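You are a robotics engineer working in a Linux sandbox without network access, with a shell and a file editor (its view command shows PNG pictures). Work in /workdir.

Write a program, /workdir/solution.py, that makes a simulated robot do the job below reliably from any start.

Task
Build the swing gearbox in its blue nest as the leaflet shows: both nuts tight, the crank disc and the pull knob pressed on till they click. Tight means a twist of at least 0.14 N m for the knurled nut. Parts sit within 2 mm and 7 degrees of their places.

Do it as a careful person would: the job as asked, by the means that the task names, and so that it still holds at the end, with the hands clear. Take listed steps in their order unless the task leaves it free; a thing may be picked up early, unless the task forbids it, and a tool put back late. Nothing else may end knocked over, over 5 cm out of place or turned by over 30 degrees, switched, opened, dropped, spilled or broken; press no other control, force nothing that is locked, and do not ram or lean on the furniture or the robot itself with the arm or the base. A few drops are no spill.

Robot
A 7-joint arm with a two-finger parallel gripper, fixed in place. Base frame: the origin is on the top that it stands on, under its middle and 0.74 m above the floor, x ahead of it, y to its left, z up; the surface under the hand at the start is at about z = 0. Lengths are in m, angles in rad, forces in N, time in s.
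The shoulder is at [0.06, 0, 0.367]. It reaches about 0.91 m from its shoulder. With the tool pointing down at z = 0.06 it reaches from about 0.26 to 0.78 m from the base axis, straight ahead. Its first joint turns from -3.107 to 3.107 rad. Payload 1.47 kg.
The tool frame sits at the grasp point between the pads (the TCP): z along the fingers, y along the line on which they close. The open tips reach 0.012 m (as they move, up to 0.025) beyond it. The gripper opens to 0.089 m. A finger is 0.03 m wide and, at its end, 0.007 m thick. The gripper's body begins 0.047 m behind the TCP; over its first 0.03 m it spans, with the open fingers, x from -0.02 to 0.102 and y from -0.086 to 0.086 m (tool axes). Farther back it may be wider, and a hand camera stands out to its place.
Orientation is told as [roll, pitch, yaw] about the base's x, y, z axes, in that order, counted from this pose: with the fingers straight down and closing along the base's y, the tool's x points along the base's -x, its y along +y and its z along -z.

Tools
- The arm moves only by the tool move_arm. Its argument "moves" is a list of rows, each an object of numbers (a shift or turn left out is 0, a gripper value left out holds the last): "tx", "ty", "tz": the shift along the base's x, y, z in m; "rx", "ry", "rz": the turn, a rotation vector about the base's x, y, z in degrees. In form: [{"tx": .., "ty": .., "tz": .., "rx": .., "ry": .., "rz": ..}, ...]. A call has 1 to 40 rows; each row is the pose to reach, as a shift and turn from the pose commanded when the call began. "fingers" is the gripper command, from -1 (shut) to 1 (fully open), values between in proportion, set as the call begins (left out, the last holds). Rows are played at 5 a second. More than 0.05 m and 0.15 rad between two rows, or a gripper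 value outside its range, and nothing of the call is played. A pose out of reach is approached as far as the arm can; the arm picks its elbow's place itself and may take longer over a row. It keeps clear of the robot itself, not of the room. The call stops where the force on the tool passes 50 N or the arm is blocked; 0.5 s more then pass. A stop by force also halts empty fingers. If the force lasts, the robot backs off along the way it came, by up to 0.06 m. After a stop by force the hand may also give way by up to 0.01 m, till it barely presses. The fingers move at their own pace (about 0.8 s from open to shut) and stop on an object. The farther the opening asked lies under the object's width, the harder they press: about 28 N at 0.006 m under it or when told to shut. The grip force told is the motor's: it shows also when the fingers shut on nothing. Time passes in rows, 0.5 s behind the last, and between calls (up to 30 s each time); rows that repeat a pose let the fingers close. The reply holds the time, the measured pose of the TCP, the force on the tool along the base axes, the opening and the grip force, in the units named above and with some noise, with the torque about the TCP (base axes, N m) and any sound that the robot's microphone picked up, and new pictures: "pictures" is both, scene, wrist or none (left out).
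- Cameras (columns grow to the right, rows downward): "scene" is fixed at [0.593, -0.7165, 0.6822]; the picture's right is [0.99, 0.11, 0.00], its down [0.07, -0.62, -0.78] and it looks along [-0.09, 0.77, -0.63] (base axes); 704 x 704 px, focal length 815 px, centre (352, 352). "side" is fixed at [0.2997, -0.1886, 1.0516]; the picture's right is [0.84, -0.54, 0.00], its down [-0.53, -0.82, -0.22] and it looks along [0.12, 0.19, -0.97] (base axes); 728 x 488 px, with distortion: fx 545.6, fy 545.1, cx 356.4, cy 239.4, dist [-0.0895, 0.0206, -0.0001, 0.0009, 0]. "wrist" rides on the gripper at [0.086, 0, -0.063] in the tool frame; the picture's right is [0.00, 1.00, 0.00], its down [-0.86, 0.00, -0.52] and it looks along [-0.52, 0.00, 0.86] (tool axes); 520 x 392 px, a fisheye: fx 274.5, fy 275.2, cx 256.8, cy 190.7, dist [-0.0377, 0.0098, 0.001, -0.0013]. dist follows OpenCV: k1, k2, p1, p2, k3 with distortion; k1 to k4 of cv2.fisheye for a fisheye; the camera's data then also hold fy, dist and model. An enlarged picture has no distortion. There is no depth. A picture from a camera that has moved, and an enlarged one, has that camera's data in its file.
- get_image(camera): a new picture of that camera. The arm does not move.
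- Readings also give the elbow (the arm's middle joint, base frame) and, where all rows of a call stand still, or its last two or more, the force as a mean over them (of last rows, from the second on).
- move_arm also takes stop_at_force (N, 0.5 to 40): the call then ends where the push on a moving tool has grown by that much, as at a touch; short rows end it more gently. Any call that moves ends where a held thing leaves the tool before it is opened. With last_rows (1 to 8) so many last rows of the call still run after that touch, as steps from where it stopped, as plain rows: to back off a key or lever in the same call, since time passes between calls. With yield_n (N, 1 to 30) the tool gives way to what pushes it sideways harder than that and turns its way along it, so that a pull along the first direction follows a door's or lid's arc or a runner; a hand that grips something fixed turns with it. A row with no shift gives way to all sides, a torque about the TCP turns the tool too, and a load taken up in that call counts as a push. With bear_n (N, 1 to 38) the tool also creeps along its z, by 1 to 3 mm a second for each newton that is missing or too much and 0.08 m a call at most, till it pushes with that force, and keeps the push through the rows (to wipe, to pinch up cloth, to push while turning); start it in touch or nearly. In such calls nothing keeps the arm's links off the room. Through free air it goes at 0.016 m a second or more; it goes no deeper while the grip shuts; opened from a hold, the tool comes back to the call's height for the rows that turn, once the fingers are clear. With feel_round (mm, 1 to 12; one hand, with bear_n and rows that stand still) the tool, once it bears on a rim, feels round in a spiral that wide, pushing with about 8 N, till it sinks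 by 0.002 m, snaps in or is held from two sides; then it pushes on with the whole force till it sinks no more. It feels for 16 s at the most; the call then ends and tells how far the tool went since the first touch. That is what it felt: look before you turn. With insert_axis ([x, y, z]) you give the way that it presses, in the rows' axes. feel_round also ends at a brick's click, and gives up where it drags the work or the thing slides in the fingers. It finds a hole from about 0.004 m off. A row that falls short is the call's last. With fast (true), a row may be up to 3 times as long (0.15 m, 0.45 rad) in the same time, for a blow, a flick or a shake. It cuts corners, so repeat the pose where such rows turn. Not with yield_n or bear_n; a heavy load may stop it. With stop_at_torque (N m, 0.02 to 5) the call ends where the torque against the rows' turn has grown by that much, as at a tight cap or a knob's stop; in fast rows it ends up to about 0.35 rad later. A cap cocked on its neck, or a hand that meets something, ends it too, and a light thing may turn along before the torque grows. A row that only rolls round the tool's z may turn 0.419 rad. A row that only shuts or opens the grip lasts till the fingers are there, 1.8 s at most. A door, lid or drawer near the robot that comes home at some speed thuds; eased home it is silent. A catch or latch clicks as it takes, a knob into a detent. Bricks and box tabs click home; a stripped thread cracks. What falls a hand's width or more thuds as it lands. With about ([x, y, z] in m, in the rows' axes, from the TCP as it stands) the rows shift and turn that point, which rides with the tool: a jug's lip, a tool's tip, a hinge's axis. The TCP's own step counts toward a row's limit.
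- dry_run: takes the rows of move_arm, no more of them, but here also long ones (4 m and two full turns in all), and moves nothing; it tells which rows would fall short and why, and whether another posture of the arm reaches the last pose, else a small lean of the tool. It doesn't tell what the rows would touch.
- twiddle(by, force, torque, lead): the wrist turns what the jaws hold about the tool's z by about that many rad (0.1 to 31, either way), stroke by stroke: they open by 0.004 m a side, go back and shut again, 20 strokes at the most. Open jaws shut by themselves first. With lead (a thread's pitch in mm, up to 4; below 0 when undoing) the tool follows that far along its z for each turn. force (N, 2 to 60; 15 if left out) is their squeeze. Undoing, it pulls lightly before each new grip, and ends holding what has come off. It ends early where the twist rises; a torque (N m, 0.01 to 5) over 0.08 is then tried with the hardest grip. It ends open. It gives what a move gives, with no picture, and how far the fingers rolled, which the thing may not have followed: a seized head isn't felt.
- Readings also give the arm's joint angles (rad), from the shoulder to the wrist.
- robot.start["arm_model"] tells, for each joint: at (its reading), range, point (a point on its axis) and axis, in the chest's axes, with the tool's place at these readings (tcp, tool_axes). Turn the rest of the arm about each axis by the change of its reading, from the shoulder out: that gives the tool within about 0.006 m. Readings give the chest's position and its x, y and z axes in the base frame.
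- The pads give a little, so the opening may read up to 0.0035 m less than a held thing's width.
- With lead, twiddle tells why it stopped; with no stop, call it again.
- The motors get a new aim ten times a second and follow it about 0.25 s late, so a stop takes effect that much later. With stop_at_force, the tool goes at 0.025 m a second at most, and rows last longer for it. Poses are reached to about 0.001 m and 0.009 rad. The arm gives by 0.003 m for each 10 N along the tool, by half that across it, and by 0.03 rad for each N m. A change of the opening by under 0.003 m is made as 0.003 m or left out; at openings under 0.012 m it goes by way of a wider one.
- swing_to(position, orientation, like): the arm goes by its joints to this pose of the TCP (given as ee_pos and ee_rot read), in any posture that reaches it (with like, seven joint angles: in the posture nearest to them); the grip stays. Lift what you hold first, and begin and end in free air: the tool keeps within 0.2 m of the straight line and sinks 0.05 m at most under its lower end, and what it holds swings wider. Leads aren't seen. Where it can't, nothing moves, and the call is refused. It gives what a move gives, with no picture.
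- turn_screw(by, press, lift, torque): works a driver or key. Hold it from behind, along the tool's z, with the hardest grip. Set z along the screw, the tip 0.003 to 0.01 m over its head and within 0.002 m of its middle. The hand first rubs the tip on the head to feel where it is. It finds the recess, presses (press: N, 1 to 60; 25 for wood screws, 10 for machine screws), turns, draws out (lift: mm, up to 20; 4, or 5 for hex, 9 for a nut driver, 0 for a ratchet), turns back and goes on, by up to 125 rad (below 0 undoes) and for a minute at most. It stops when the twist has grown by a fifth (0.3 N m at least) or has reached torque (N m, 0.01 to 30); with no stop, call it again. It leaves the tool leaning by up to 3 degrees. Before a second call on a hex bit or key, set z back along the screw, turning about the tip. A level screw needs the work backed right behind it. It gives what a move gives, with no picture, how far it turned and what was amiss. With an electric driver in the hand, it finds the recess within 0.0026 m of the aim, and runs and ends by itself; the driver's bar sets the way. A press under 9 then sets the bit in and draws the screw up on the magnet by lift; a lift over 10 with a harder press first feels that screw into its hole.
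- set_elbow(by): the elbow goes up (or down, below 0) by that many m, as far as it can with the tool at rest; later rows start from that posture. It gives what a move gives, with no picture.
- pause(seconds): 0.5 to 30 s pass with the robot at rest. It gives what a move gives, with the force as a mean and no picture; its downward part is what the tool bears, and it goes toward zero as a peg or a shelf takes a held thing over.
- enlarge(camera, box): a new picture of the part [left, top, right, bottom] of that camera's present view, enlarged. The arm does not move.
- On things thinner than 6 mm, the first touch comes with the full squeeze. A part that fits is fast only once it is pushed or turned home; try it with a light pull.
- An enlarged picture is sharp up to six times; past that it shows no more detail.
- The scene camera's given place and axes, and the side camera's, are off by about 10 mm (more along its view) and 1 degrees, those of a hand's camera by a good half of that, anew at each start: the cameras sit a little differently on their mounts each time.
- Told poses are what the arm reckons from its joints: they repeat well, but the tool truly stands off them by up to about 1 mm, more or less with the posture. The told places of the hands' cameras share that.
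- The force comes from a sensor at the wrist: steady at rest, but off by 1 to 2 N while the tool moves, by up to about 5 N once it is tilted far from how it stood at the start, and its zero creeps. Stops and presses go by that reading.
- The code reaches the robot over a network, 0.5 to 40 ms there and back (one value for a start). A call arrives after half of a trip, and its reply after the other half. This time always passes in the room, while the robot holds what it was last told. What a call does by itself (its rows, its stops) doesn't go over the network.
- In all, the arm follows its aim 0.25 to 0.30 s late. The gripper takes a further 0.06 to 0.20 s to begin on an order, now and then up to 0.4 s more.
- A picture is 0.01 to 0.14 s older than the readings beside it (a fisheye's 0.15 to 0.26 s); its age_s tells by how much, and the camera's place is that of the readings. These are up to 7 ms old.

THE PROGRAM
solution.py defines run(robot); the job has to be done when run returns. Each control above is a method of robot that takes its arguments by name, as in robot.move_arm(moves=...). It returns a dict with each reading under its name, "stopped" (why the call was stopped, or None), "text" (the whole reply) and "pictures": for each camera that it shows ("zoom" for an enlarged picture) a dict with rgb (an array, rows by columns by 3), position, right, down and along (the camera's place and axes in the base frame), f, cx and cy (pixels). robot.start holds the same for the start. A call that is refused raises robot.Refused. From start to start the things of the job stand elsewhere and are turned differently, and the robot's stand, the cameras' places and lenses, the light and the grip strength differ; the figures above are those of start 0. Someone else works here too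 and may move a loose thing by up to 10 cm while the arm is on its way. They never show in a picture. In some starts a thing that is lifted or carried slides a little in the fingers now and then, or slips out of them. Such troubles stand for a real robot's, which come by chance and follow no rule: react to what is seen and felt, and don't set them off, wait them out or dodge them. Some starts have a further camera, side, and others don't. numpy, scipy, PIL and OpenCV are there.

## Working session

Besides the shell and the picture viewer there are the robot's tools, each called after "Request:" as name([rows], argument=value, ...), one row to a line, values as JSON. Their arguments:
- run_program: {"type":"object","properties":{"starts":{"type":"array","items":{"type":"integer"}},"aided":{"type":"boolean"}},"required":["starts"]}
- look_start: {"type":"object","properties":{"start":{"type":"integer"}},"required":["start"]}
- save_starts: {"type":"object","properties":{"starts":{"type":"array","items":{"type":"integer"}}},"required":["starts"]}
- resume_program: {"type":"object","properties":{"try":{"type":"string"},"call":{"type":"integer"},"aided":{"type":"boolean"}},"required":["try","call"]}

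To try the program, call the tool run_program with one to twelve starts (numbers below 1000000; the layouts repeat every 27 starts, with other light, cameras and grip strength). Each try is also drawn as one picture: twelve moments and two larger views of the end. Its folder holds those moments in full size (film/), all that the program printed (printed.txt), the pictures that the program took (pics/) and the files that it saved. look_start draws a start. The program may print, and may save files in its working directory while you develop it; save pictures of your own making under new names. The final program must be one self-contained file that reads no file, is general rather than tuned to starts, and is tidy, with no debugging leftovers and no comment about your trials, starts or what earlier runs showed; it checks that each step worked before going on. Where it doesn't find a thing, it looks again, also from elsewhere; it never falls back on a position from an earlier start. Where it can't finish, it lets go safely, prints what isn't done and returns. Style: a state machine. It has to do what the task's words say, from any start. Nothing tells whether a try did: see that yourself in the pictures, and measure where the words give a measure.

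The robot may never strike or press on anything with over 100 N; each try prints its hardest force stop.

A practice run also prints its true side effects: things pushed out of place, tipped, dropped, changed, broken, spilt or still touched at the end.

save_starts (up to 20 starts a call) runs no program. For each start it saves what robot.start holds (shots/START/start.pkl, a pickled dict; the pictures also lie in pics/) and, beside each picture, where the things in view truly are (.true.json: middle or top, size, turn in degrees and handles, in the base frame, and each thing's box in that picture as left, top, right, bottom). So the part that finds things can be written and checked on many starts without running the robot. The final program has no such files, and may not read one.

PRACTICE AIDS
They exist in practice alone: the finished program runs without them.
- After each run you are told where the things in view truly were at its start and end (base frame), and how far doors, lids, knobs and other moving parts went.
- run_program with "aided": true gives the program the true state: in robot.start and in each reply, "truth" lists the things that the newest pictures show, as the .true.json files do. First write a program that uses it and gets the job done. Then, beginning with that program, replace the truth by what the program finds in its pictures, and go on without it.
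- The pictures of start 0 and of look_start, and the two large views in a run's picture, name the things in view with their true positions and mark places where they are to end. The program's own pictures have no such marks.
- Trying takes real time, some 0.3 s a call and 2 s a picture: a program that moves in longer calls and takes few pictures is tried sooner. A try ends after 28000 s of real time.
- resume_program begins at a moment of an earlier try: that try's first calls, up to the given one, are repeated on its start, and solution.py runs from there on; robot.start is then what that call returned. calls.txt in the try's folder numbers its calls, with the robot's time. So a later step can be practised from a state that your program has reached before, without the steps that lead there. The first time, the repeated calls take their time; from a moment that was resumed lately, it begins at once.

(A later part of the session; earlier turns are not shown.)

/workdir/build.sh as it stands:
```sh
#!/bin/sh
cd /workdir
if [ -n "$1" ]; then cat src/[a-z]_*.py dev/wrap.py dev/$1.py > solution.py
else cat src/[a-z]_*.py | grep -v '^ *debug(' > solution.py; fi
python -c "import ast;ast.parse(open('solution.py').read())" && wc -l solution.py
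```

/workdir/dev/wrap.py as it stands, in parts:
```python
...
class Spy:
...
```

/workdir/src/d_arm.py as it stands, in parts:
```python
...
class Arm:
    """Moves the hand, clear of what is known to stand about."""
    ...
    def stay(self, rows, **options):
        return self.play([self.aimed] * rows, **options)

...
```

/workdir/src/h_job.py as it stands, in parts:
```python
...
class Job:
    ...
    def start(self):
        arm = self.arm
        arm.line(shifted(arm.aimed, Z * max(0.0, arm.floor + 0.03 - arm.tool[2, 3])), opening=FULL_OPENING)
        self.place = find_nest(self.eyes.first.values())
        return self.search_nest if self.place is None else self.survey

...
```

View /workdir/runs/039_start431/film.png

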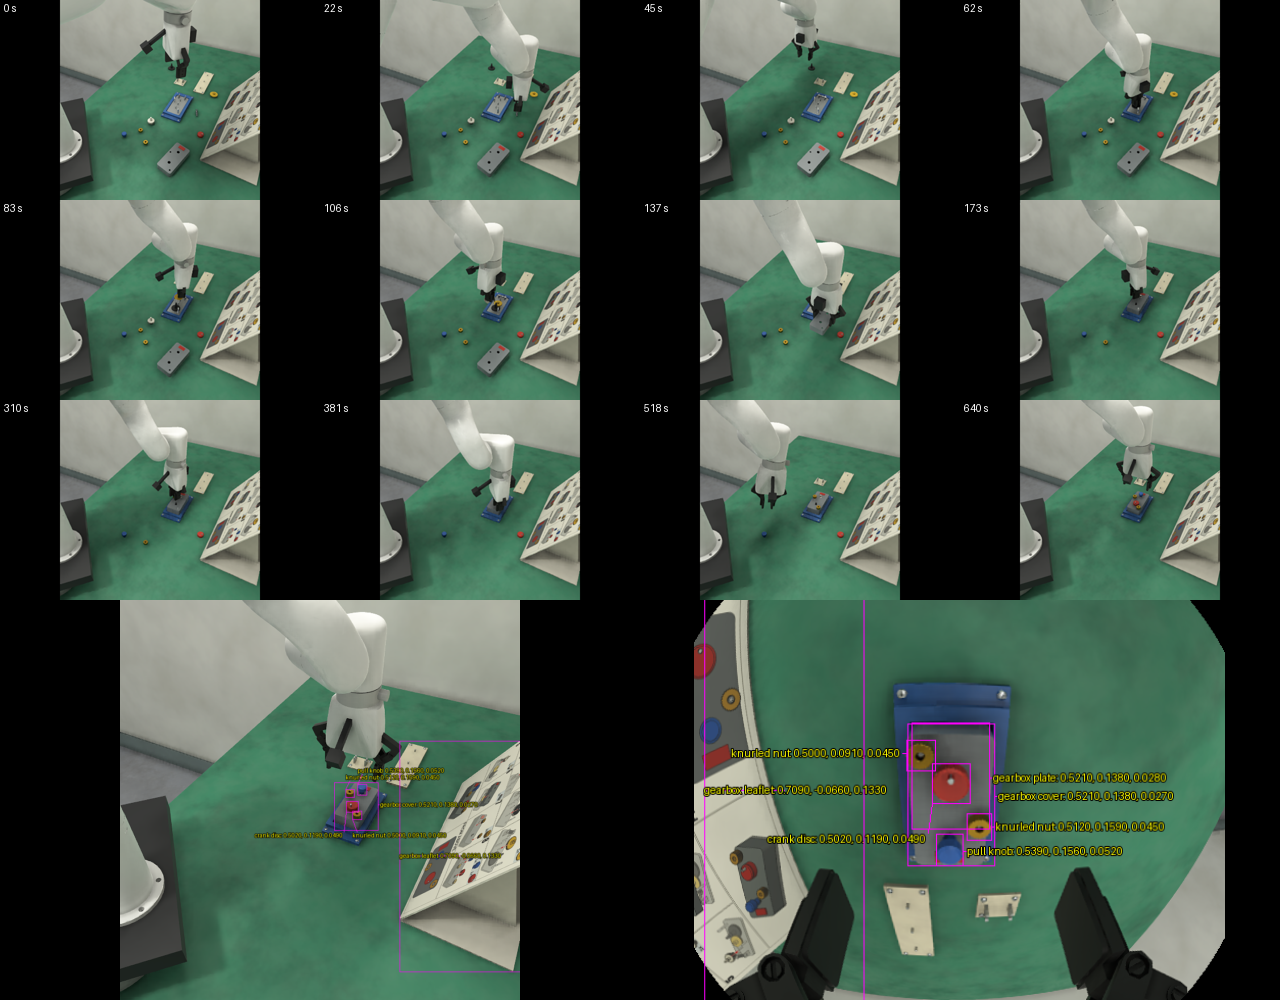

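View /workdir/view/ends.png

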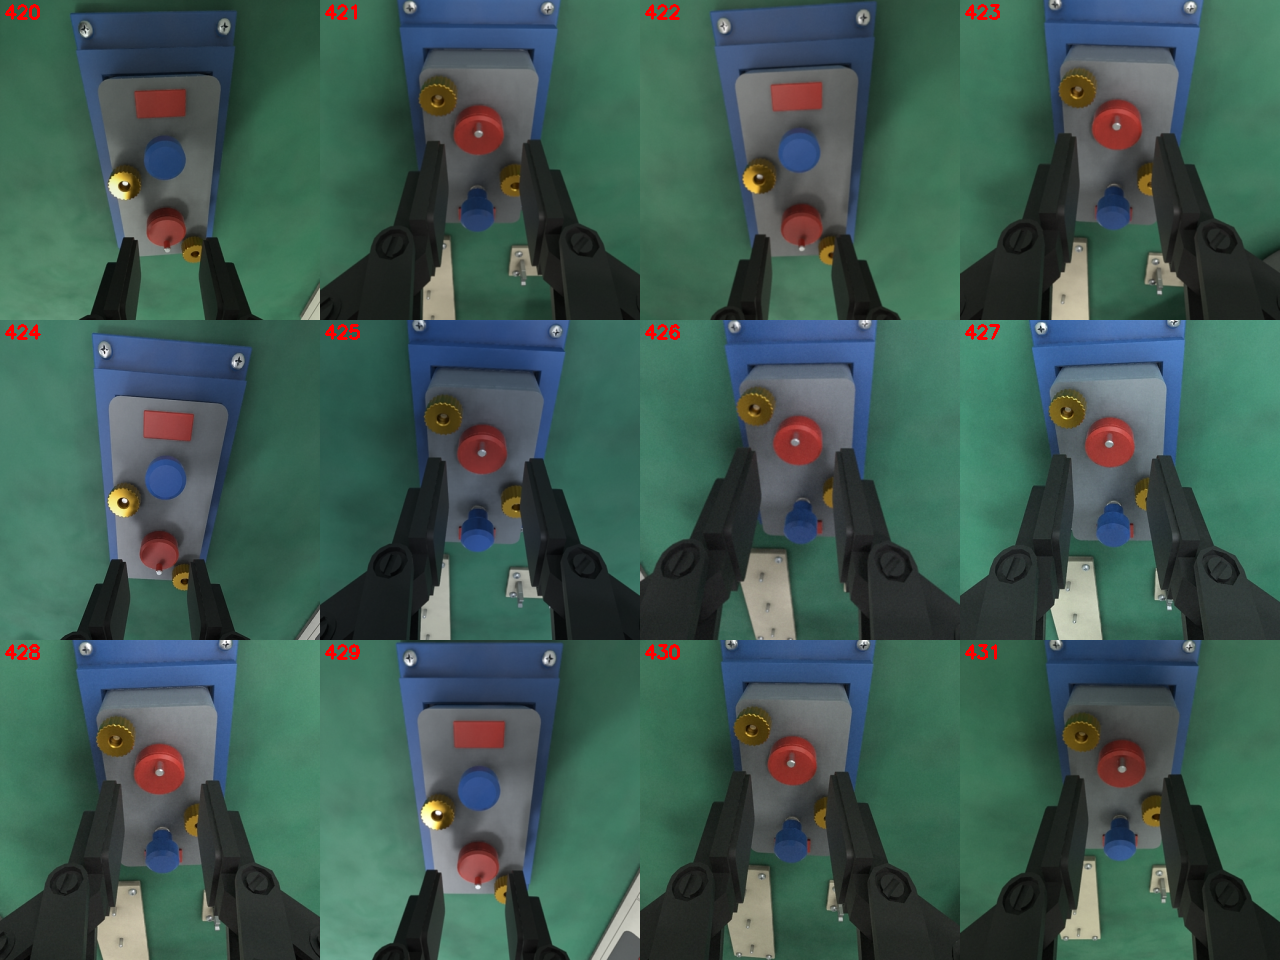

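Request:
run_program(starts=[432,433,434,435,436,437,438,439,440,441,442,443])

```text
start 432: the program ran to its end; ended at 683 s after 338 calls; force stops 0; side effects: none; picture: runs/040_start432/film.png
truly, at the start (base frame, m): crank gear middle [0.134, 0.306, 0.017], turned 113.0 degrees; idler gear middle [0.558, 0.048, 0.01], turned -163.0 degrees; worm gear middle [0.378, 0.227, 0.018], turned -152.0 degrees; steel worm middle [0.496, -0.132, 0.004], turned 13.0 degrees; gearbox cover middle [0.619, -0.117, 0.014], turned 134.0 degrees; knurled nut middle [0.6, -0.188, 0.006], turned 2.0 degrees; knurled nut middle [0.758, -0.168, 0.006], turned 60.0 degrees; crank disc middle [0.452, -0.078, 0.009], turned -66.0 degrees; pull knob middle [0.516, -0.295, 0.01], turned -53.0 degrees; gearbox leaflet middle [0.584, 0.261, 0.133], turned -34.0 degrees; gearbox plate middle [0.443, 0.03, 0.028], turned -39.0 degrees
truly, at the end (base frame, m): crank gear middle [0.463, 0.014, 0.031], turned -16.0 degrees; idler gear middle [0.443, 0.03, 0.024], turned -144.0 degrees; worm gear middle [0.423, 0.046, 0.032], turned 128.0 degrees; steel worm middle [0.408, 0.058, 0.028], turned 141.0 degrees; gearbox cover middle [0.443, 0.03, 0.027], turned -39.0 degrees; knurled nut middle [0.423, 0.019, 0.045], turned -37.0 degrees; knurled nut middle [0.492, 0.015, 0.045], turned -12.0 degrees; crank disc middle [0.463, 0.014, 0.049], turned -36.0 degrees; pull knob middle [0.423, 0.046, 0.052], turned -22.0 degrees; gearbox plate middle [0.443, 0.03, 0.028], turned -39.0 degrees; gearbox leaflet middle [0.584, 0.261, 0.133], turned -34.0 degrees
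grasp: the fingers did not close on the steel worm
approach: the steel worm is no longer seen where it was
The gearbox is built.

start 433: the program ran to its end; ended at 671 s after 313 calls; force stops 0; side effects: none; picture: runs/040_start433/film.png
truly, at the start (base frame, m): crank gear middle [0.006, 0.28, 0.017], turned -156.0 degrees; idler gear middle [0.212, 0.413, 0.01], turned -90.0 degrees; worm gear middle [0.338, 0.385, 0.018], turned 177.0 degrees; steel worm middle [0.105, 0.277, 0.004], turned -55.0 degrees; gearbox cover middle [0.543, 0.289, 0.014], turned -12.0 degrees; knurled nut middle [0.512, 0.212, 0.006], turned -75.0 degrees; knurled nut middle [0.4, 0.349, 0.006], turned 173.0 degrees; crank disc middle [0.665, 0.364, 0.009], turned 142.0 degrees; pull knob middle [0.603, 0.092, 0.01], turned -132.0 degrees; gearbox plate middle [0.357, 0.257, 0.028], turned -7.0 degrees
truly, at the end (base frame, m): crank gear middle [0.383, 0.254, 0.031], turned 103.0 degrees; idler gear middle [0.357, 0.257, 0.024], turned -149.0 degrees; worm gear middle [0.331, 0.26, 0.032], turned 143.0 degrees; steel worm middle [0.313, 0.262, 0.028], turned -6.0 degrees; gearbox cover middle [0.357, 0.257, 0.027], turned -7.0 degrees; knurled nut middle [0.406, 0.27, 0.045], turned 109.0 degrees; knurled nut middle [0.345, 0.236, 0.045], turned 171.0 degrees; crank disc middle [0.383, 0.254, 0.049], turned -6.0 degrees; pull knob middle [0.331, 0.26, 0.052], turned -132.0 degrees; gearbox plate middle [0.357, 0.257, 0.028], turned -7.0 degrees; gearbox leaflet middle [0.388, 0.533, 0.133], turned -7.0 degrees
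approach: the steel worm is no longer seen where it was
aim: the steel worm lies askew in the fingers
The gearbox is built.

start 434: the program ran to its end; ended at 645 s after 300 calls; force stops 0; side effects: none; picture: runs/040_start434/film.png
truly, at the start (base frame, m): crank gear middle [0.636, 0.154, 0.017], turned 46.0 degrees; idler gear middle [0.72, 0.429, 0.01], turned -169.0 degrees; worm gear middle [0.747, 0.22, 0.018], turned 160.0 degrees; steel worm middle [0.401, 0.185, 0.004], turned -51.0 degrees; gearbox cover middle [0.434, 0.004, 0.014], turned 175.0 degrees; knurled nut middle [0.287, 0.161, 0.006], turned -69.0 degrees; knurled nut middle [0.391, 0.226, 0.006], turned 146.0 degrees; crank disc middle [0.566, 0.066, 0.009], turned -136.0 degrees; pull knob middle [0.329, 0.2, 0.01], turned -53.0 degrees; gearbox plate middle [0.51, 0.154, 0.028], turned -134.0 degrees; gearbox leaflet middle [0.674, -0.069, 0.133], turned -136.0 degrees
truly, at the end (base frame, m): crank gear middle [0.492, 0.135, 0.031], turned 37.0 degrees; idler gear middle [0.51, 0.154, 0.024], turned 119.0 degrees; worm gear middle [0.528, 0.173, 0.032], turned 45.0 degrees; steel worm middle [0.54, 0.186, 0.028], turned -133.0 degrees; gearbox cover middle [0.51, 0.154, 0.027], turned -134.0 degrees; knurled nut middle [0.5, 0.175, 0.045], turned -112.0 degrees; knurled nut middle [0.491, 0.107, 0.045], turned 78.0 degrees; crank disc middle [0.492, 0.135, 0.049], turned -134.0 degrees; pull knob middle [0.528, 0.173, 0.052], turned -43.0 degrees; gearbox plate middle [0.51, 0.154, 0.028], turned -134.0 degrees; gearbox leaflet middle [0.674, -0.069, 0.133], turned -136.0 degrees
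The gearbox is built.

start 435: the program ran to its end; ended at 607 s after 279 calls; force stops 0; side effects: none; picture: runs/040_start435/film.png
truly, at the start (base frame, m): crank gear middle [0.356, 0.399, 0.017], turned -80.0 degrees; idler gear middle [0.27, 0.407, 0.01], turned 132.0 degrees; worm gear middle [0.183, 0.457, 0.018], turned -171.0 degrees; steel worm middle [0.105, 0.392, 0.006], turned -159.0 degrees; gearbox cover middle [0.607, 0.417, 0.014], turned -23.0 degrees; knurled nut middle [0.509, 0.285, 0.006], turned -176.0 degrees; knurled nut middle [0.301, 0.22, 0.006], turned -22.0 degrees; crank disc middle [0.513, 0.208, 0.009], turned 137.0 degrees; pull knob middle [0.468, 0.274, 0.01], turned -165.0 degrees; gearbox leaflet middle [0.351, 0.589, 0.133], turned 0.0 degrees
truly, at the end (base frame, m): crank gear middle [0.362, 0.301, 0.031], turned -68.0 degrees; idler gear middle [0.336, 0.301, 0.024], turned -96.0 degrees; worm gear middle [0.31, 0.301, 0.032], turned -152.0 degrees; steel worm middle [0.291, 0.302, 0.028], turned 180.0 degrees; gearbox cover middle [0.336, 0.302, 0.027], turned 0.0 degrees; knurled nut middle [0.383, 0.32, 0.045], turned -163.0 degrees; knurled nut middle [0.327, 0.28, 0.045], turned 3.0 degrees; crank disc middle [0.362, 0.301, 0.049], turned -2.0 degrees; pull knob middle [0.31, 0.301, 0.052], turned -164.0 degrees; gearbox plate middle [0.336, 0.301, 0.028], turned 0.0 degrees; gearbox leaflet middle [0.351, 0.589, 0.133], turned 0.0 degrees
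The gearbox is built.

start 436: the program ran to its end; ended at 829 s after 402 calls; force stops 0; side effects: none; picture: runs/040_start436/film.png
truly, at the start (base frame, m): crank gear middle [0.762, 0.296, 0.017], turned -32.0 degrees; idler gear middle [0.685, 0.196, 0.01], turned -163.0 degrees; worm gear middle [0.665, 0.381, 0.018], turned 69.0 degrees; steel worm middle [0.636, 0.142, 0.004], turned -37.0 degrees; gearbox cover middle [0.482, 0.026, 0.014], turned -65.0 degrees; knurled nut middle [0.229, 0.244, 0.006], turned 155.0 degrees; knurled nut middle [0.268, -0.076, 0.006], turned -94.0 degrees; crank disc middle [0.325, 0.006, 0.009], turned 91.0 degrees; pull knob middle [0.415, 0.331, 0.01], turned 96.0 degrees; gearbox leaflet middle [0.72, -0.003, 0.133], turned -130.0 degrees; gearbox plate middle [0.536, 0.191, 0.028], turned -128.0 degrees
truly, at the end (base frame, m): crank gear middle [0.519, 0.171, 0.031], turned -63.0 degrees; idler gear middle [0.536, 0.192, 0.024], turned -113.0 degrees; worm gear middle [0.552, 0.212, 0.032], turned 105.0 degrees; steel worm middle [0.563, 0.227, 0.028], turned -129.0 degrees; gearbox cover middle [0.536, 0.192, 0.027], turned -128.0 degrees; knurled nut middle [0.525, 0.212, 0.045], turned 77.0 degrees; knurled nut middle [0.522, 0.143, 0.045], turned -36.0 degrees; crank disc middle [0.519, 0.171, 0.049], turned -128.0 degrees; pull knob middle [0.552, 0.212, 0.052], turned 88.0 degrees; gearbox plate middle [0.536, 0.192, 0.028], turned -128.0 degrees; gearbox leaflet middle [0.72, -0.003, 0.133], turned -130.0 degrees
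carry: the white gear slipped out of the fingers
carry: stopped on the way: the held thing left the tool; the commanded pose is now the measured one
set_down: stopped on the way: the held thing left the tool; the commanded pose is now the measured one
The gearbox is built.

start 437: the program ran to its end; ended at 690 s after 326 calls; force stops 0; side effects: none; picture: runs/040_start437/film.png
truly, at the start (base frame, m): crank gear middle [0.261, 0.353, 0.017], turned -74.0 degrees; idler gear middle [0.037, 0.308, 0.01], turned -168.0 degrees; worm gear middle [0.311, 0.15, 0.018], turned -65.0 degrees; steel worm middle [0.374, 0.076, 0.004], turned -164.0 degrees; gearbox cover middle [0.473, -0.127, 0.014], turned -99.0 degrees; knurled nut middle [0.542, -0.242, 0.006], turned -51.0 degrees; knurled nut middle [0.583, -0.168, 0.006], turned -11.0 degrees; crank disc middle [0.178, -0.114, 0.009], turned 141.0 degrees; pull knob middle [0.43, -0.257, 0.01], turned 130.0 degrees; gearbox leaflet middle [0.498, 0.169, 0.133], turned -49.0 degrees; gearbox plate middle [0.304, 0.019, 0.028], turned -51.0 degrees
truly, at the end (base frame, m): crank gear middle [0.321, -0.002, 0.031], turned -74.0 degrees; idler gear middle [0.304, 0.019, 0.024], turned 62.0 degrees; worm gear middle [0.288, 0.039, 0.032], turned -98.0 degrees; steel worm middle [0.275, 0.053, 0.028], turned 129.0 degrees; gearbox cover middle [0.304, 0.019, 0.027], turned -51.0 degrees; knurled nut middle [0.282, 0.012, 0.045], turned 26.0 degrees; knurled nut middle [0.349, -0.006, 0.045], turned 61.0 degrees; crank disc middle [0.321, -0.002, 0.049], turned -50.0 degrees; pull knob middle [0.288, 0.039, 0.052], turned -140.0 degrees; gearbox plate middle [0.304, 0.019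, 0.028], turned -51.0 degrees; gearbox leaflet middle [0.498, 0.169, 0.133], turned -49.0 degrees
The gearbox is built.

start 438: the program ran to its end; ended at 934 s after 358 calls; force stops 0; side effects: none; picture: runs/040_start438/film.png
truly, at the start (base frame, m): crank gear middle [0.242, 0.227, 0.017], turned -63.0 degrees; idler gear middle [0.132, 0.344, 0.01], turned 117.0 degrees; worm gear middle [0.221, 0.41, 0.018], turned -154.0 degrees; steel worm middle [0.369, -0.094, 0.004], turned 94.0 degrees; gearbox cover middle [0.43, -0.154, 0.014], turned 158.0 degrees; knurled nut middle [0.498, -0.094, 0.006], turned 132.0 degrees; knurled nut middle [0.318, -0.248, 0.006], turned -164.0 degrees; crank disc middle [0.399, -0.353, 0.009], turned 64.0 degrees; pull knob middle [0.391, -0.014, 0.01], turned -12.0 degrees; gearbox plate middle [0.267, 0.026, 0.028], turned -46.0 degrees; gearbox leaflet middle [0.476, 0.211, 0.133], turned -46.0 degrees
truly, at the end (base frame, m): crank gear middle [0.282, 0.011, 0.033], turned -84.0 degrees; idler gear middle [0.264, 0.03, 0.028], turned 82.0 degrees; worm gear middle [0.247, 0.049, 0.038], turned 103.0 degrees; steel worm middle [0.234, 0.062, 0.036], turned -47.0 degrees; gearbox cover middle [0.265, 0.03, 0.032], turned -47.0 degrees; knurled nut middle [0.243, 0.021, 0.05], turned 84.0 degrees; knurled nut middle [0.318, -0.248, 0.006], turned -164.0 degrees; crank disc middle [0.399, -0.353, 0.009], turned 64.0 degrees; pull knob middle [0.391, -0.014, 0.01], turned -12.0 degrees; gearbox plate middle [0.264, 0.03, 0.032], turned -47.0 degrees; gearbox leaflet middle [0.476, 0.211, 0.133], turned -46.0 degrees
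Not done: knurled nut, knurled nut, pull knob, crank disc

start 439: the program ran to its end; ended at 1575 s after 966 calls; force stops 0; side effects: none; picture: runs/040_start439/film.png
truly, at the start (base frame, m): crank gear middle [0.302, -0.116, 0.017], turned 162.0 degrees; idler gear middle [0.376, -0.007, 0.01], turned -20.0 degrees; worm gear middle [0.177, 0.165, 0.018], turned 92.0 degrees; steel worm middle [0.222, -0.315, 0.01], turned -1.0 degrees; gearbox cover middle [0.04, -0.527, 0.014], turned 156.0 degrees; knurled nut middle [0.327, -0.258, 0.006], turned 28.0 degrees; knurled nut middle [0.273, -0.422, 0.006], turned -36.0 degrees; crank disc middle [-0.024, -0.209, 0.009], turned -171.0 degrees; pull knob middle [0.123, -0.437, 0.01], turned -84.0 degrees; gearbox leaflet middle [0.473, -0.284, 0.133], turned -93.0 degrees; gearbox plate middle [0.202, -0.218, 0.028], turned -96.0 degrees
truly, at the end (base frame, m): crank gear middle [0.302, -0.116, 0.017], turned 162.0 degrees; idler gear middle [0.376, -0.007, 0.01], turned -20.0 degrees; worm gear middle [0.177, 0.165, 0.018], turned 92.0 degrees; steel worm middle [0.222, -0.315, 0.01], turned -1.0 degrees; gearbox cover middle [0.04, -0.527, 0.014], turned 156.0 degrees; knurled nut middle [0.327, -0.258, 0.006], turned 28.0 degrees; knurled nut middle [0.273, -0.422, 0.006], turned -36.0 degrees; crank disc middle [-0.024, -0.209, 0.009], turned -171.0 degrees; pull knob middle [0.123, -0.437, 0.01], turned -84.0 degrees; gearbox leaflet middle [0.459, -0.289, 0.133], turned -90.0 degrees; gearbox plate middle [0.202, -0.218, 0.028], turned -96.0 degrees
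approach: the steel worm is no longer seen where it was
look_round: the steel worm was not found
grasp: the fingers did not close on the steel worm
grasp: the fingers did not close on the steel worm
grasp: the fingers did not close on the steel worm
grasp: the fingers did not close on the steel worm
grasp: the fingers did not close on the steel worm
grasp: the fingers did not close on the steel worm
grasp: the fingers did not close on the steel worm
grasp: the fingers did not close on the steel worm
grasp: the fingers did not close on the steel worm
grasp: the fingers did not close on the steel worm
grasp: the fingers did not close on the steel worm
grasp: the fingers did not close on the steel worm
grasp: the fingers did not close on the steel worm
grasp: the fingers did not close on the steel worm
grasp: the fingers did not close on the steel worm
Not done: steel worm, black crank gear, yellow idler gear, white gear, cover, knurled nut, knurled nut, pull knob, crank disc

start 440: the program ran to its end; ended at 763 s after 465 calls; force stops 0; side effects: none; picture: runs/040_start440/film.png
truly, at the start (base frame, m): crank gear middle [0.345, -0.054, 0.017], turned 98.0 degrees; idler gear middle [0.271, -0.323, 0.01], turned -135.0 degrees; worm gear middle [0.39, 0.102, 0.018], turned -179.0 degrees; steel worm middle [0.21, -0.316, 0.004], turned -152.0 degrees; gearbox cover middle [0.305, -0.45, 0.014], turned -170.0 degrees; knurled nut middle [0.053, -0.285, 0.006], turned -108.0 degrees; knurled nut middle [0.173, -0.469, 0.006], turned 171.0 degrees; crank disc middle [0.285, -0.066, 0.009], turned 39.0 degrees; pull knob middle [0.037, -0.333, 0.01], turned 142.0 degrees; gearbox leaflet middle [0.49, -0.147, 0.133], turned -94.0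 degrees; gearbox plate middle [0.204, -0.142, 0.028], turned -94.0 degrees
truly, at the end (base frame, m): crank gear middle [0.345, -0.054, 0.017], turned 98.0 degrees; idler gear middle [0.271, -0.323, 0.01], turned -135.0 degrees; worm gear middle [0.39, 0.102, 0.018], turned -179.0 degrees; steel worm middle [0.187, -0.362, 0.004], turned -160.0 degrees; gearbox cover middle [0.305, -0.45, 0.014], turned -170.0 degrees; knurled nut middle [0.053, -0.285, 0.006], turned -108.0 degrees; knurled nut middle [0.173, -0.469, 0.006], turned 171.0 degrees; crank disc middle [0.285, -0.066, 0.009], turned 39.0 degrees; pull knob middle [0.037, -0.333, 0.01], turned 142.0 degrees; gearbox plate middle [0.204, -0.142, 0.028], turned -94.0 degrees; gearbox leaflet middle [0.49, -0.147, 0.133], turned -94.0 degrees
Not done: steel worm, black crank gear, yellow idler gear, white gear, cover, knurled nut, knurled nut, pull knob, crank disc

start 441: the program ran to its end; ended at 788 s after 393 calls; force stops 0; side effects: none; picture: runs/040_start441/film.png
truly, at the start (base frame, m): crank gear middle [0.404, -0.157, 0.017], turned 112.0 degrees; idler gear middle [0.407, -0.257, 0.01], turned -57.0 degrees; worm gear middle [0.317, 0.051, 0.018], turned 105.0 degrees; steel worm middle [0.481, -0.09, 0.004], turned 147.0 degrees; gearbox cover middle [0.378, -0.535, 0.014], turned 35.0 degrees; knurled nut middle [0.283, -0.222, 0.006], turned 131.0 degrees; knurled nut middle [0.221, -0.581, 0.006], turned -68.0 degrees; crank disc middle [0.316, -0.704, 0.009], turned -108.0 degrees; pull knob middle [0.282, -0.503, 0.01], turned -2.0 degrees; gearbox plate middle [0.288, -0.338, 0.028], turned -89.0 degrees; gearbox leaflet middle [0.569, -0.33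, 0.133], turned -90.0 degrees
truly, at the end (base frame, m): crank gear middle [0.288, -0.363, 0.031], turned 96.0 degrees; idler gear middle [0.287, -0.337, 0.024], turned -39.0 degrees; worm gear middle [0.287, -0.311, 0.032], turned 3.0 degrees; steel worm middle [0.286, -0.292, 0.028], turned -89.0 degrees; gearbox cover middle [0.288, -0.337, 0.027], turned -89.0 degrees; knurled nut middle [0.266, -0.328, 0.045], turned 83.0 degrees; knurled nut middle [0.307, -0.384, 0.045], turned -26.0 degrees; crank disc middle [0.288, -0.363, 0.049], turned -89.0 degrees; pull knob middle [0.287, -0.311, 0.052], turned 49.0 degrees; gearbox plate middle [0.288, -0.337, 0.028], turned -89.0 degrees; gearbox leaflet middle [0.569, -0.33, 0.133], turned -90.0 degrees
aim: the steel worm lies askew in the fingers
carry: stopped on the way: the held thing left the tool; the commanded pose is now the measured one
carry: stopped on the way: the held thing left the tool; the commanded pose is now the measured one
The gearbox is built.

start 442: the program ran to its end; ended at 699 s after 370 calls; force stops 0; side effects: none; picture: runs/040_start442/film.png
truly, at the start (base frame, m): crank gear middle [0.102, 0.35, 0.023], turned -130.0 degrees; idler gear middle [0.315, 0.22, 0.01], turned 50.0 degrees; worm gear middle [0.364, 0.175, 0.018], turned -94.0 degrees; steel worm middle [0.199, 0.376, 0.004], turned -155.0 degrees; gearbox cover middle [0.456, -0.141, 0.014], turned 80.0 degrees; knurled nut middle [0.386, 0.013, 0.006], turned 40.0 degrees; knurled nut middle [0.439, 0.056, 0.006], turned 104.0 degrees; crank disc middle [0.336, -0.007, 0.009], turned 154.0 degrees; pull knob middle [0.487, 0.038, 0.01], turned -10.0 degrees; gearbox leaflet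 middle [0.437, 0.337, 0.133], turned -39.0 degrees; gearbox plate middle [0.244, 0.136, 0.028], turned -41.0 degrees
truly, at the end (base frame, m): crank gear middle [0.264, 0.119, 0.031], turned -142.0 degrees; idler gear middle [0.244, 0.136, 0.024], turned 1.0 degrees; worm gear middle [0.225, 0.153, 0.032], turned -64.0 degrees; steel worm middle [0.21, 0.166, 0.028], turned -41.0 degrees; gearbox cover middle [0.245, 0.136, 0.027], turned -41.0 degrees; knurled nut middle [0.293, 0.12, 0.045], turned 71.0 degrees; knurled nut middle [0.224, 0.126, 0.045], turned -170.0 degrees; crank disc middle [0.264, 0.119, 0.049], turned -42.0 degrees; pull knob middle [0.225, 0.153, 0.052], turned 10.0 degrees; gearbox plate middle [0.245, 0.136, 0.028], turned -41.0 degrees; gearbox leaflet middle [0.437, 0.337, 0.133], turned -39.0 degrees
The gearbox is built.

start 443: the program ran to its end; ended at 739 s after 442 calls; force stops 0; side effects: none; picture: runs/040_start443/film.png
truly, at the start (base frame, m): crank gear middle [0.356, -0.019, 0.017], turned 80.0 degrees; idler gear middle [0.323, -0.244, 0.01], turned 59.0 degrees; worm gear middle [0.232, 0.167, 0.018], turned 168.0 degrees; steel worm middle [0.15, -0.177, 0.004], turned 110.0 degrees; gearbox cover middle [0.274, -0.516, 0.014], turned -125.0 degrees; knurled nut middle [0.21, -0.412, 0.006], turned 138.0 degrees; knurled nut middle [0.031, -0.229, 0.006], turned 3.0 degrees; crank disc middle [0.138, -0.291, 0.009], turned -65.0 degrees; pull knob middle [0.082, -0.388, 0.01], turned -46.0 degrees; gearbox leaflet middle [0.488, -0.153, 0.133], turned -96.0 degrees; gearbox plate middle [0.219, -0.164, 0.028], turned -97.0 degrees
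truly, at the end (base frame, m): crank gear middle [0.216, -0.191, 0.031], turned -4.0 degrees; idler gear middle [0.219, -0.165, 0.024], turned 33.0 degrees; worm gear middle [0.222, -0.139, 0.032], turned 129.0 degrees; steel worm middle [0.223, -0.12, 0.028], turned 83.0 degrees; gearbox cover middle [0.219, -0.165, 0.028], turned -97.0 degrees; knurled nut middle [0.21, -0.412, 0.006], turned 138.0 degrees; knurled nut middle [0.167, -0.157, 0.008], turned 169.0 degrees; crank disc middle [0.138, -0.291, 0.009], turned -65.0 degrees; pull knob middle [0.082, -0.388, 0.01], turned -46.0 degrees; gearbox plate middle [0.219, -0.165, 0.028], turned -97.0 degrees; gearbox leaflet middle [0.488, -0.153, 0.133], turned -96.0 degrees
carry: stopped on the way: the held thing left the tool; the commanded pose is now the measured one
check: the knurled nut does not sit in its place
approach: there is no way to take the knurled nut
approach: there is no way to take the knurled nut
approach: there is no way to take the knurled nut
approach: there is no way to take the knurled nut
approach: there is no way to take the knurled nut
approach: there is no way to take the knurled nut
approach: there is no way to take the knurled nut
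approach: there is no way to take the knurled nut
approach: there is no way to take the knurled nut
approach: there is no way to take the knurled nut
approach: there is no way to take the knurled nut
approach: there is no way to take the knurled nut
approach: there is no way to take the knurled nut
approach: there is no way to take the knurled nut
grasp: the fingers did not close on the knurled nut
approach: there is no way to take the knurled nut
approach: there is no way to take the knurled nut
approach: there is no way to take the knurled nut
Not done: knurled nut, knurled nut, pull knob, crank disc
```

Request:
run_program(starts=[444,445,446])

```text
start 444: the program ran to its end; ended at 630 s after 295 calls; force stops 0; side effects: none; picture: runs/041_start444/film.png
truly, at the start (base frame, m): crank gear middle [0.381, -0.342, 0.017], turned -6.0 degrees; idler gear middle [0.395, -0.102, 0.01], turned 62.0 degrees; worm gear middle [0.366, 0.105, 0.018], turned -18.0 degrees; steel worm middle [0.14, -0.233, 0.004], turned 146.0 degrees; gearbox cover middle [0.026, -0.544, 0.014], turned -164.0 degrees; knurled nut middle [0.189, -0.234, 0.006], turned -77.0 degrees; knurled nut middle [0.318, -0.406, 0.006], turned 140.0 degrees; crank disc middle [0.04, -0.294, 0.009], turned -56.0 degrees; pull knob middle [0.334, -0.17, 0.01], turned -160.0 degrees; gearbox plate middle [0.261, -0.248, 0.028], turned -90.0 degrees; gearbox leaflet middle [0.541, -0.246, 0.133], turned -92.0 degrees
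truly, at the end (base frame, m): crank gear middle [0.26, -0.274, 0.031], turned -17.0 degrees; idler gear middle [0.261, -0.248, 0.024], turned -8.0 degrees; worm gear middle [0.261, -0.222, 0.032], turned -49.0 degrees; steel worm middle [0.26, -0.203, 0.028], turned 90.0 degrees; gearbox cover middle [0.26, -0.248, 0.027], turned -90.0 degrees; knurled nut middle [0.239, -0.239, 0.045], turned -77.0 degrees; knurled nut middle [0.279, -0.295, 0.045], turned -17.0 degrees; crank disc middle [0.26, -0.274, 0.049], turned -89.0 degrees; pull knob middle [0.261, -0.222, 0.052], turned 150.0 degrees; gearbox plate middle [0.26, -0.248, 0.028], turned -90.0 degrees; gearbox leaflet middle [0.541, -0.246, 0.133], turned -92.0 degrees
The gearbox is built.

start 445: the program ran to its end; ended at 690 s after 321 calls; force stops 0; side effects: none; picture: runs/041_start445/film.png
truly, at the start (base frame, m): crank gear middle [0.895, -0.032, 0.017], turned -18.0 degrees; idler gear middle [0.755, -0.036, 0.01], turned 125.0 degrees; worm gear middle [0.637, 0.046, 0.018], turned -88.0 degrees; steel worm middle [0.629, 0.203, 0.004], turned 59.0 degrees; gearbox cover middle [0.428, 0.08, 0.014], turned -115.0 degrees; knurled nut middle [0.66, 0.268, 0.006], turned 163.0 degrees; knurled nut middle [0.58, 0.27, 0.006], turned -4.0 degrees; crank disc middle [0.74, 0.235, 0.009], turned -3.0 degrees; pull knob middle [0.592, 0.07, 0.01], turned 12.0 degrees
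truly, at the end (base frame, m): crank gear middle [0.747, 0.081, 0.031], turned -27.0 degrees; idler gear middle [0.773, 0.08, 0.024], turned 123.0 degrees; worm gear middle [0.799, 0.078, 0.032], turned -56.0 degrees; steel worm middle [0.817, 0.078, 0.028], turned -2.0 degrees; gearbox cover middle [0.773, 0.079, 0.027], turned 177.0 degrees; knurled nut middle [0.783, 0.101, 0.045], turned -174.0 degrees; knurled nut middle [0.725, 0.063, 0.045], turned -75.0 degrees; crank disc middle [0.747, 0.081, 0.049], turned 178.0 degrees; pull knob middle [0.799, 0.078, 0.052], turned 53.0 degrees; gearbox plate middle [0.773, 0.079, 0.028], turned 177.0 degrees; gearbox leaflet middle [0.76, -0.199, 0.133], turned 177.0 degrees
approach: the yellow idler gear is no longer seen where it was
The gearbox is built.

start 446: the program ran to its end; ended at 624 s after 286 calls; force stops 0; side effects: none; picture: runs/041_start446/film.png
truly, at the start (base frame, m): crank gear middle [0.111, 0.349, 0.021], turned -122.0 degrees; idler gear middle [0.367, 0.361, 0.01], turned 24.0 degrees; worm gear middle [0.465, 0.364, 0.018], turned 38.0 degrees; steel worm middle [0.251, 0.348, 0.004], turned -87.0 degrees; gearbox cover middle [0.533, 0.159, 0.014], turned -60.0 degrees; knurled nut middle [0.612, 0.256, 0.006], turned -14.0 degrees; knurled nut middle [0.396, 0.057, 0.006], turned 146.0 degrees; crank disc middle [0.671, 0.003, 0.009], turned 115.0 degrees; pull knob middle [0.519, 0.303, 0.01], turned 34.0 degrees; gearbox plate middle [0.359, 0.237, 0.028], turned -5.0 degrees; gearbox leaflet middle [0.351, 0.523, 0.133], turned -5.0 degrees
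truly, at the end (base frame, m): crank gear middle [0.385, 0.236, 0.031], turned -153.0 degrees; idler gear middle [0.36, 0.238, 0.024], turned -1.0 degrees; worm gear middle [0.334, 0.24, 0.032], turned 24.0 degrees; steel worm middle [0.315, 0.242, 0.028], turned 175.0 degrees; gearbox cover middle [0.359, 0.238, 0.027], turned -5.0 degrees; knurled nut middle [0.349, 0.217, 0.045], turned 26.0 degrees; knurled nut middle [0.408, 0.253, 0.045], turned -166.0 degrees; crank disc middle [0.385, 0.236, 0.049], turned -6.0 degrees; pull knob middle [0.334, 0.24, 0.052], turned 5.0 degrees; gearbox plate middle [0.359, 0.238, 0.028], turned -5.0 degrees; gearbox leaflet middle [0.351, 0.523, 0.133], turned -5.0 degrees
The gearbox is built.
```

View /workdir/runs/040_start438/film.png

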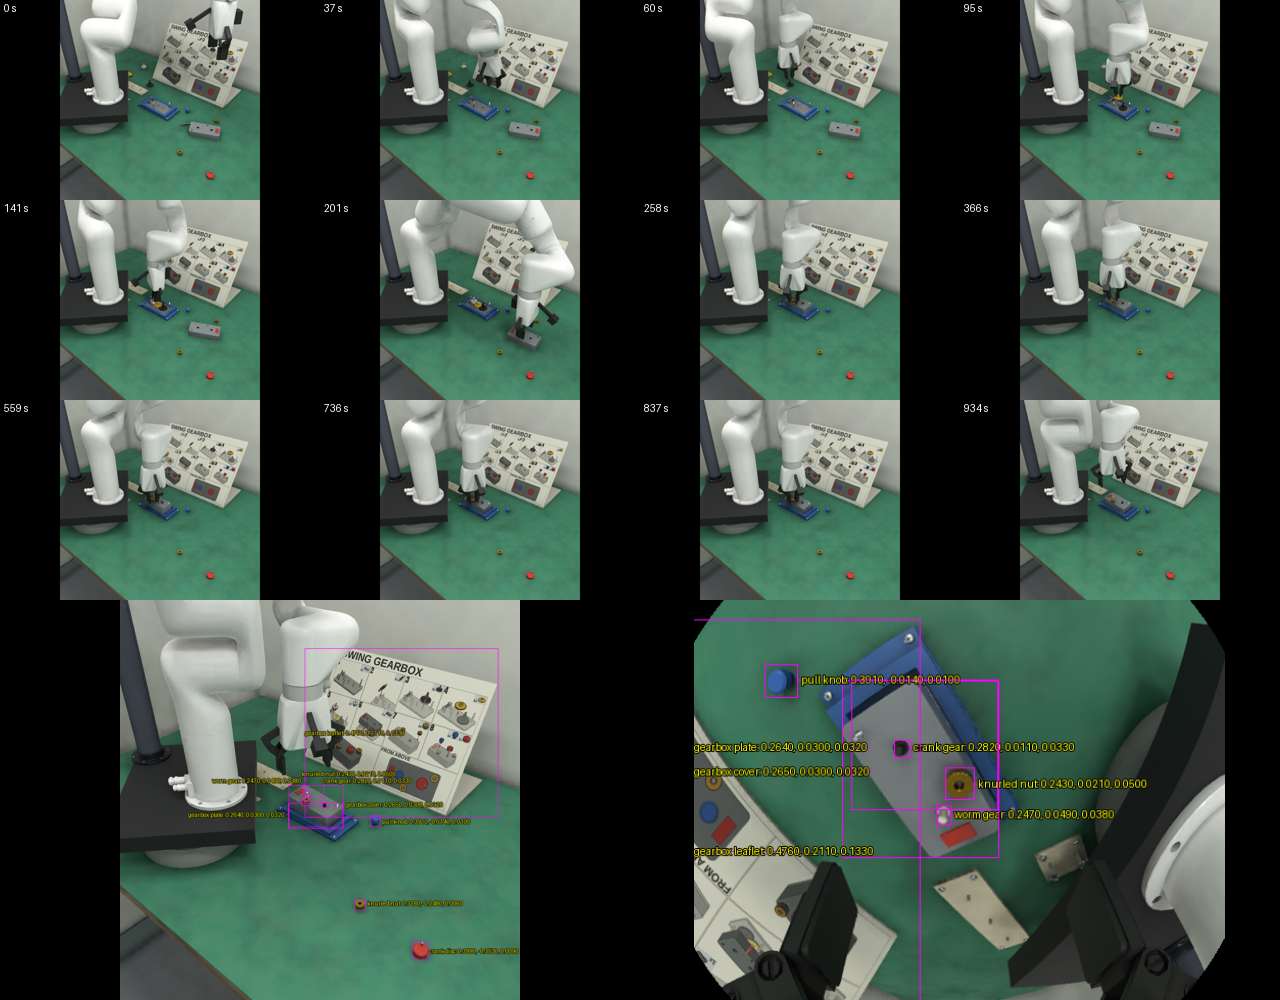

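```bash
cd /workdir && ls runs/040_start438/pics | head -5; ls runs/040_start438/pics/*.png | wc -l; cat $(ls runs/040_start438/pics/*.json | tail -1) | tr -d ' \n' | cut -c1-500; echo; awk '{printf "%s:%s:%s ",$1,$2,substr($4,1,4)}' runs/040_start438/calls.txt | cut -c1900-4200; ./build.sh r3
```

```text
000_scene.json
000_scene.png
000_side.json
000_side.png
000_wrist.json
62
{"position":[0.2629,-0.0617,0.1507],"right":[-0.9713,-0.2375,0.0108],"down":[-0.1989,0.8367,0.5103],"along":[-0.1302,0.4935,-0.8599],"f":339.2,"cx":358.2,"cy":200.2,"age_s":0.182}

 141:181.5:swin 142:183.4:swin 143:184.4:paus 144:184.5:enla 145:185.6:move 146:186.4:move 147:188.4:swin 148:190.5:move 149:192.0:move 150:193.4:move 151:194.6:move 152:196.0:swin 153:197.1:paus 154:197.1:enla 155:199.8:swin 156:200.9:paus 157:200.9:enla 158:202.0:move 159:204.0:move 160:205.7:move 161:208.1:move 162:210.5:swin 163:211.5:paus 164:211.6:enla 165:211.7:enla 166:212.7:move 167:214.3:move 168:216.1:move 169:216.8:move 170:218.3:move 171:219.3:move 172:221.3:move 173:222.3:paus 174:222.3:enla 175:224.4:swin 176:225.4:paus 177:225.5:enla 178:227.8:move 179:229.0:swin 180:230.1:paus 181:230.1:enla 182:231.1:move 183:233.5:move 184:234.7:move 185:237.0:move 186:239.0:swin 187:240.1:paus 188:240.1:enla 189:240.3:enla 190:241.3:move 191:243.4:move 192:257.5:twid 193:258.5:move 194:259.6:swin 195:261.0:move 196:275.6:twid 197:276.6:move 198:277.7:swin 199:278.9:move 200:293.5:twid 201:294.5:move 202:295.6:swin 203:296.7:move 204:311.0:twid 205:312.0:move 206:313.1:swin 207:314.3:move 208:328.9:twid 209:329.9:move 210:331.0:swin 211:332.2:move 212:347.1:twid 213:348.1:move 214:349.2:swin 215:350.4:move 216:365.0:twid 217:366.0:move 218:367.1:swin 219:368.3:move 220:383.2:twid 221:384.2:move 222:385.3:swin 223:386.4:move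 224:401.1:twid 225:402.0:move 226:403.2:swin 227:404.3:move 228:418.7:twid 229:419.7:move 230:420.8:swin 231:422.0:move 232:449.5:twid 233:455.1:move 234:456.0:move 235:457.1:paus 236:457.1:enla 237:459.4:move 238:461.8:swin 239:462.8:paus 240:462.9:enla 241:464.3:move 242:465.5:swin 243:466.6:paus 244:466.6:enla 245:468.3:move 246:469.4:move 247:496.5:twid 248:497.3:move 249:498.6:swin 250:500.3:move 251:527.6:twid 252:528.4:move 253:529.7:swin 254:531.5:move 255:558.8:twid 256:559.6:move 257:560.9:swin 258:562.6:move 259:589.8:twid 260:590.6:move 261:591.9:swin 262:593.5:move 263:621.1:twid 264:622.2:move 265:623.5:swin 266:624.9:move 267:652.6:twid 268:653.9:move 269:654.9:move 270:656.2:swin 271:657.6:move 272:686.0:twid 273:687.0:move 274:688.0:paus 275:688.1:enla 276:689.8:swin 277:690.8:paus 278:690.8:enla 279:692.5:move 280:693.7:move 281:711.1:twid 282:712.1:move 283:713.1:paus 284:713.2:enla 285:714.8:swin 286:715.9:paus 287:715.9:enla 288:717.6:move 289:718.8:move 290:736.2:twid 291:737.1:move 292:738.2:paus 293:738.2:enla 294:7
2042 solution.py
```

Request:
run_program(starts=[438,439,440], aided=true)

```text
start 438: the program ran to its end; ended at 912 s after 356 calls; force stops 0; side effects: none; picture: runs/042_start438/film.png
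truly, at the start (base frame, m): crank gear middle [0.242, 0.227, 0.017], turned -63.0 degrees; idler gear middle [0.132, 0.344, 0.01], turned 117.0 degrees; worm gear middle [0.221, 0.41, 0.018], turned -154.0 degrees; steel worm middle [0.369, -0.094, 0.004], turned 94.0 degrees; gearbox cover middle [0.43, -0.154, 0.014], turned 158.0 degrees; knurled nut middle [0.498, -0.094, 0.006], turned 132.0 degrees; knurled nut middle [0.318, -0.248, 0.006], turned -164.0 degrees; crank disc middle [0.399, -0.353, 0.009], turned 64.0 degrees; pull knob middle [0.391, -0.014, 0.01], turned -12.0 degrees; gearbox plate middle [0.267, 0.026, 0.028], turned -46.0 degrees; gearbox leaflet middle [0.476, 0.211, 0.133], turned -46.0 degrees
truly, at the end (base frame, m): crank gear middle [0.286, 0.007, 0.031], turned -152.0 degrees; idler gear middle [0.268, 0.026, 0.024], turned -83.0 degrees; worm gear middle [0.25, 0.045, 0.032], turned 176.0 degrees; steel worm middle [0.237, 0.059, 0.028], turned -46.0 degrees; gearbox cover middle [0.268, 0.026, 0.027], turned -46.0 degrees; knurled nut middle [0.246, 0.018, 0.045], turned 118.0 degrees; knurled nut middle [0.314, 0.006, 0.045], turned -174.0 degrees; crank disc middle [0.286, 0.007, 0.049], turned -43.0 degrees; pull knob middle [0.25, 0.045, 0.052], turned -42.0 degrees; gearbox plate middle [0.268, 0.026, 0.028], turned -46.0 degrees; gearbox leaflet middle [0.476, 0.211, 0.133], turned -46.0 degrees
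carry: stopped on the way: the held thing left the tool; the commanded pose is now the measured one
The gearbox is built.
calls 357 clock 911.9 wall 1664 cpu 44

start 439: the program ran to its end; ended at 868 s after 415 calls; force stops 0; side effects: none; picture: runs/042_start439/film.png
truly, at the start (base frame, m): crank gear middle [0.302, -0.116, 0.017], turned 162.0 degrees; idler gear middle [0.376, -0.007, 0.01], turned -20.0 degrees; worm gear middle [0.177, 0.165, 0.018], turned 92.0 degrees; steel worm middle [0.222, -0.315, 0.01], turned -1.0 degrees; gearbox cover middle [0.04, -0.527, 0.014], turned 156.0 degrees; knurled nut middle [0.327, -0.258, 0.006], turned 28.0 degrees; knurled nut middle [0.273, -0.422, 0.006], turned -36.0 degrees; crank disc middle [-0.024, -0.209, 0.009], turned -171.0 degrees; pull knob middle [0.123, -0.437, 0.01], turned -84.0 degrees; gearbox leaflet middle [0.473, -0.284, 0.133], turned -93.0 degrees; gearbox plate middle [0.202, -0.218, 0.028], turned -96.0 degrees
truly, at the end (base frame, m): crank gear middle [0.199, -0.244, 0.031], turned 112.0 degrees; idler gear middle [0.202, -0.218, 0.024], turned -40.0 degrees; worm gear middle [0.205, -0.192, 0.032], turned 41.0 degrees; steel worm middle [0.206, -0.174, 0.028], turned -95.0 degrees; gearbox cover middle [0.202, -0.218, 0.027], turned -96.0 degrees; knurled nut middle [0.181, -0.207, 0.045], turned -83.0 degrees; knurled nut middle [0.216, -0.267, 0.045], turned 4.0 degrees; crank disc middle [0.199, -0.244, 0.049], turned -96.0 degrees; pull knob middle [0.205, -0.192, 0.052], turned -84.0 degrees; gearbox plate middle [0.202, -0.218, 0.028], turned -96.0 degrees; gearbox leaflet middle [0.473, -0.284, 0.133], turned -93.0 degrees
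approach: the steel worm is no longer seen where it was
The gearbox is built.
calls 416 clock 867.8 wall 1440 cpu 82

start 440: the program ran to its end; ended at 903 s after 449 calls; force stops 0; side effects: none; picture: runs/042_start440/film.png
truly, at the start (base frame, m): crank gear middle [0.345, -0.054, 0.017], turned 98.0 degrees; idler gear middle [0.271, -0.323, 0.01], turned -135.0 degrees; worm gear middle [0.39, 0.102, 0.018], turned -179.0 degrees; steel worm middle [0.21, -0.316, 0.004], turned -152.0 degrees; gearbox cover middle [0.305, -0.45, 0.014], turned -170.0 degrees; knurled nut middle [0.053, -0.285, 0.006], turned -108.0 degrees; knurled nut middle [0.173, -0.469, 0.006], turned 171.0 degrees; crank disc middle [0.285, -0.066, 0.009], turned 39.0 degrees; pull knob middle [0.037, -0.333, 0.01], turned 142.0 degrees; gearbox leaflet middle [0.49, -0.147, 0.133], turned -94.0 degrees; gearbox plate middle [0.204, -0.142, 0.028], turned -94.0 degrees
truly, at the end (base frame, m): crank gear middle [0.203, -0.168, 0.031], turned 19.0 degrees; idler gear middle [0.204, -0.142, 0.024], turned -155.0 degrees; worm gear middle [0.206, -0.116, 0.032], turned -51.0 degrees; steel worm middle [0.208, -0.098, 0.028], turned 86.0 degrees; gearbox cover middle [0.204, -0.142, 0.027], turned -94.0 degrees; knurled nut middle [0.22, -0.19, 0.045], turned -54.0 degrees; knurled nut middle [0.184, -0.132, 0.045], turned 140.0 degrees; crank disc middle [0.203, -0.168, 0.049], turned -93.0 degrees; pull knob middle [0.206, -0.116, 0.052], turned 132.0 degrees; gearbox plate middle [0.204, -0.142, 0.028], turned -94.0 degrees; gearbox leaflet middle [0.49, -0.147, 0.133], turned -94.0 degrees
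approach: the knurled nut is no longer seen where it was
The gearbox is built.
calls 450 clock 902.5 wall 1592 cpu 90
```

```bash
cd /workdir && cat > dev/r11.py <<'E'
def run(robot):
    spy = Spy(robot); arm = Arm(spy)
    def show():
        r = spy.get_image(camera='wrist')
        print([(t['name'], t['centre'], t['yaw'], t['tilt']) for t in r['truth'] if 'plate' in t['name'] or 'nut' in t['name']])
    print(robot.start['text'][:900]); show()
    r = arm.stay(1, opening=0.0247); print(r['text'][:900]); show()
E
./build.sh r11; grep -h "twidd" runs/042_start438/debug.txt | sed -n '9,14p' | cut -c1-8,72-330
```

```text
2038 solution.py
  #211 t.0 w773 c31 p[0.2464, 0.0183, 0.0717] r[0.   0.01 1.6 ] F[0.3, 0.7, 0.6] o0.0268 g0.0 {'mean force': [0.4, 0.81, 0.71], 'fingers rolled': 2.304, 'strokes': 3}  
  #216 t.6 w828 c31 p[0.2459, 0.0182, 0.0704] r[-0.    0.01  1.59] F[0.7, 0.7, 0.8] o0.0264 g0.1 {'mean force': [0.53, 0.76, 0.93], 'fingers rolled': 2.304, 'strokes': 3}  
  #220 t.7 w871 c31 p[0.2459, 0.0181, 0.0709] r[0.   0.01 1.6 ] F[0.7, 0.7, 0.8] o0.0264 g0.0 {'mean force': [0.75, 0.87, 0.87], 'fingers rolled': 2.304, 'strokes': 3}  
  #224 t.8 w919 c31 p[0.2462, 0.018, 0.0711] r[0.   0.02 1.59] F[0.8, 0.8, 0.7] o0.026 g0.0 {'mean force': [0.76, 0.83, 0.92], 'fingers rolled': 2.304, 'strokes': 3}  
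  #228 t.5 w967 c31 p[0.2468, 0.0177, 0.0704] r[0.   0.01 1.59] F[0.7, 0.9, 1.0] o0.026 g0.1 {'mean force': [0.57, 0.81, 0.89], 'fingers rolled': 2.304, 'strokes': 3}  
  #232 t.6 w1010 c31 p[0.246, 0.0176, 0.0692] r[0.   0.01 1.6 ] F[0.5, 0.6, 1.0] o0.026 g0.1 {'mean force': [0.52, 0.64, 1.03], 'fingers rolled': 2.304, 'strokes': 3}  
```

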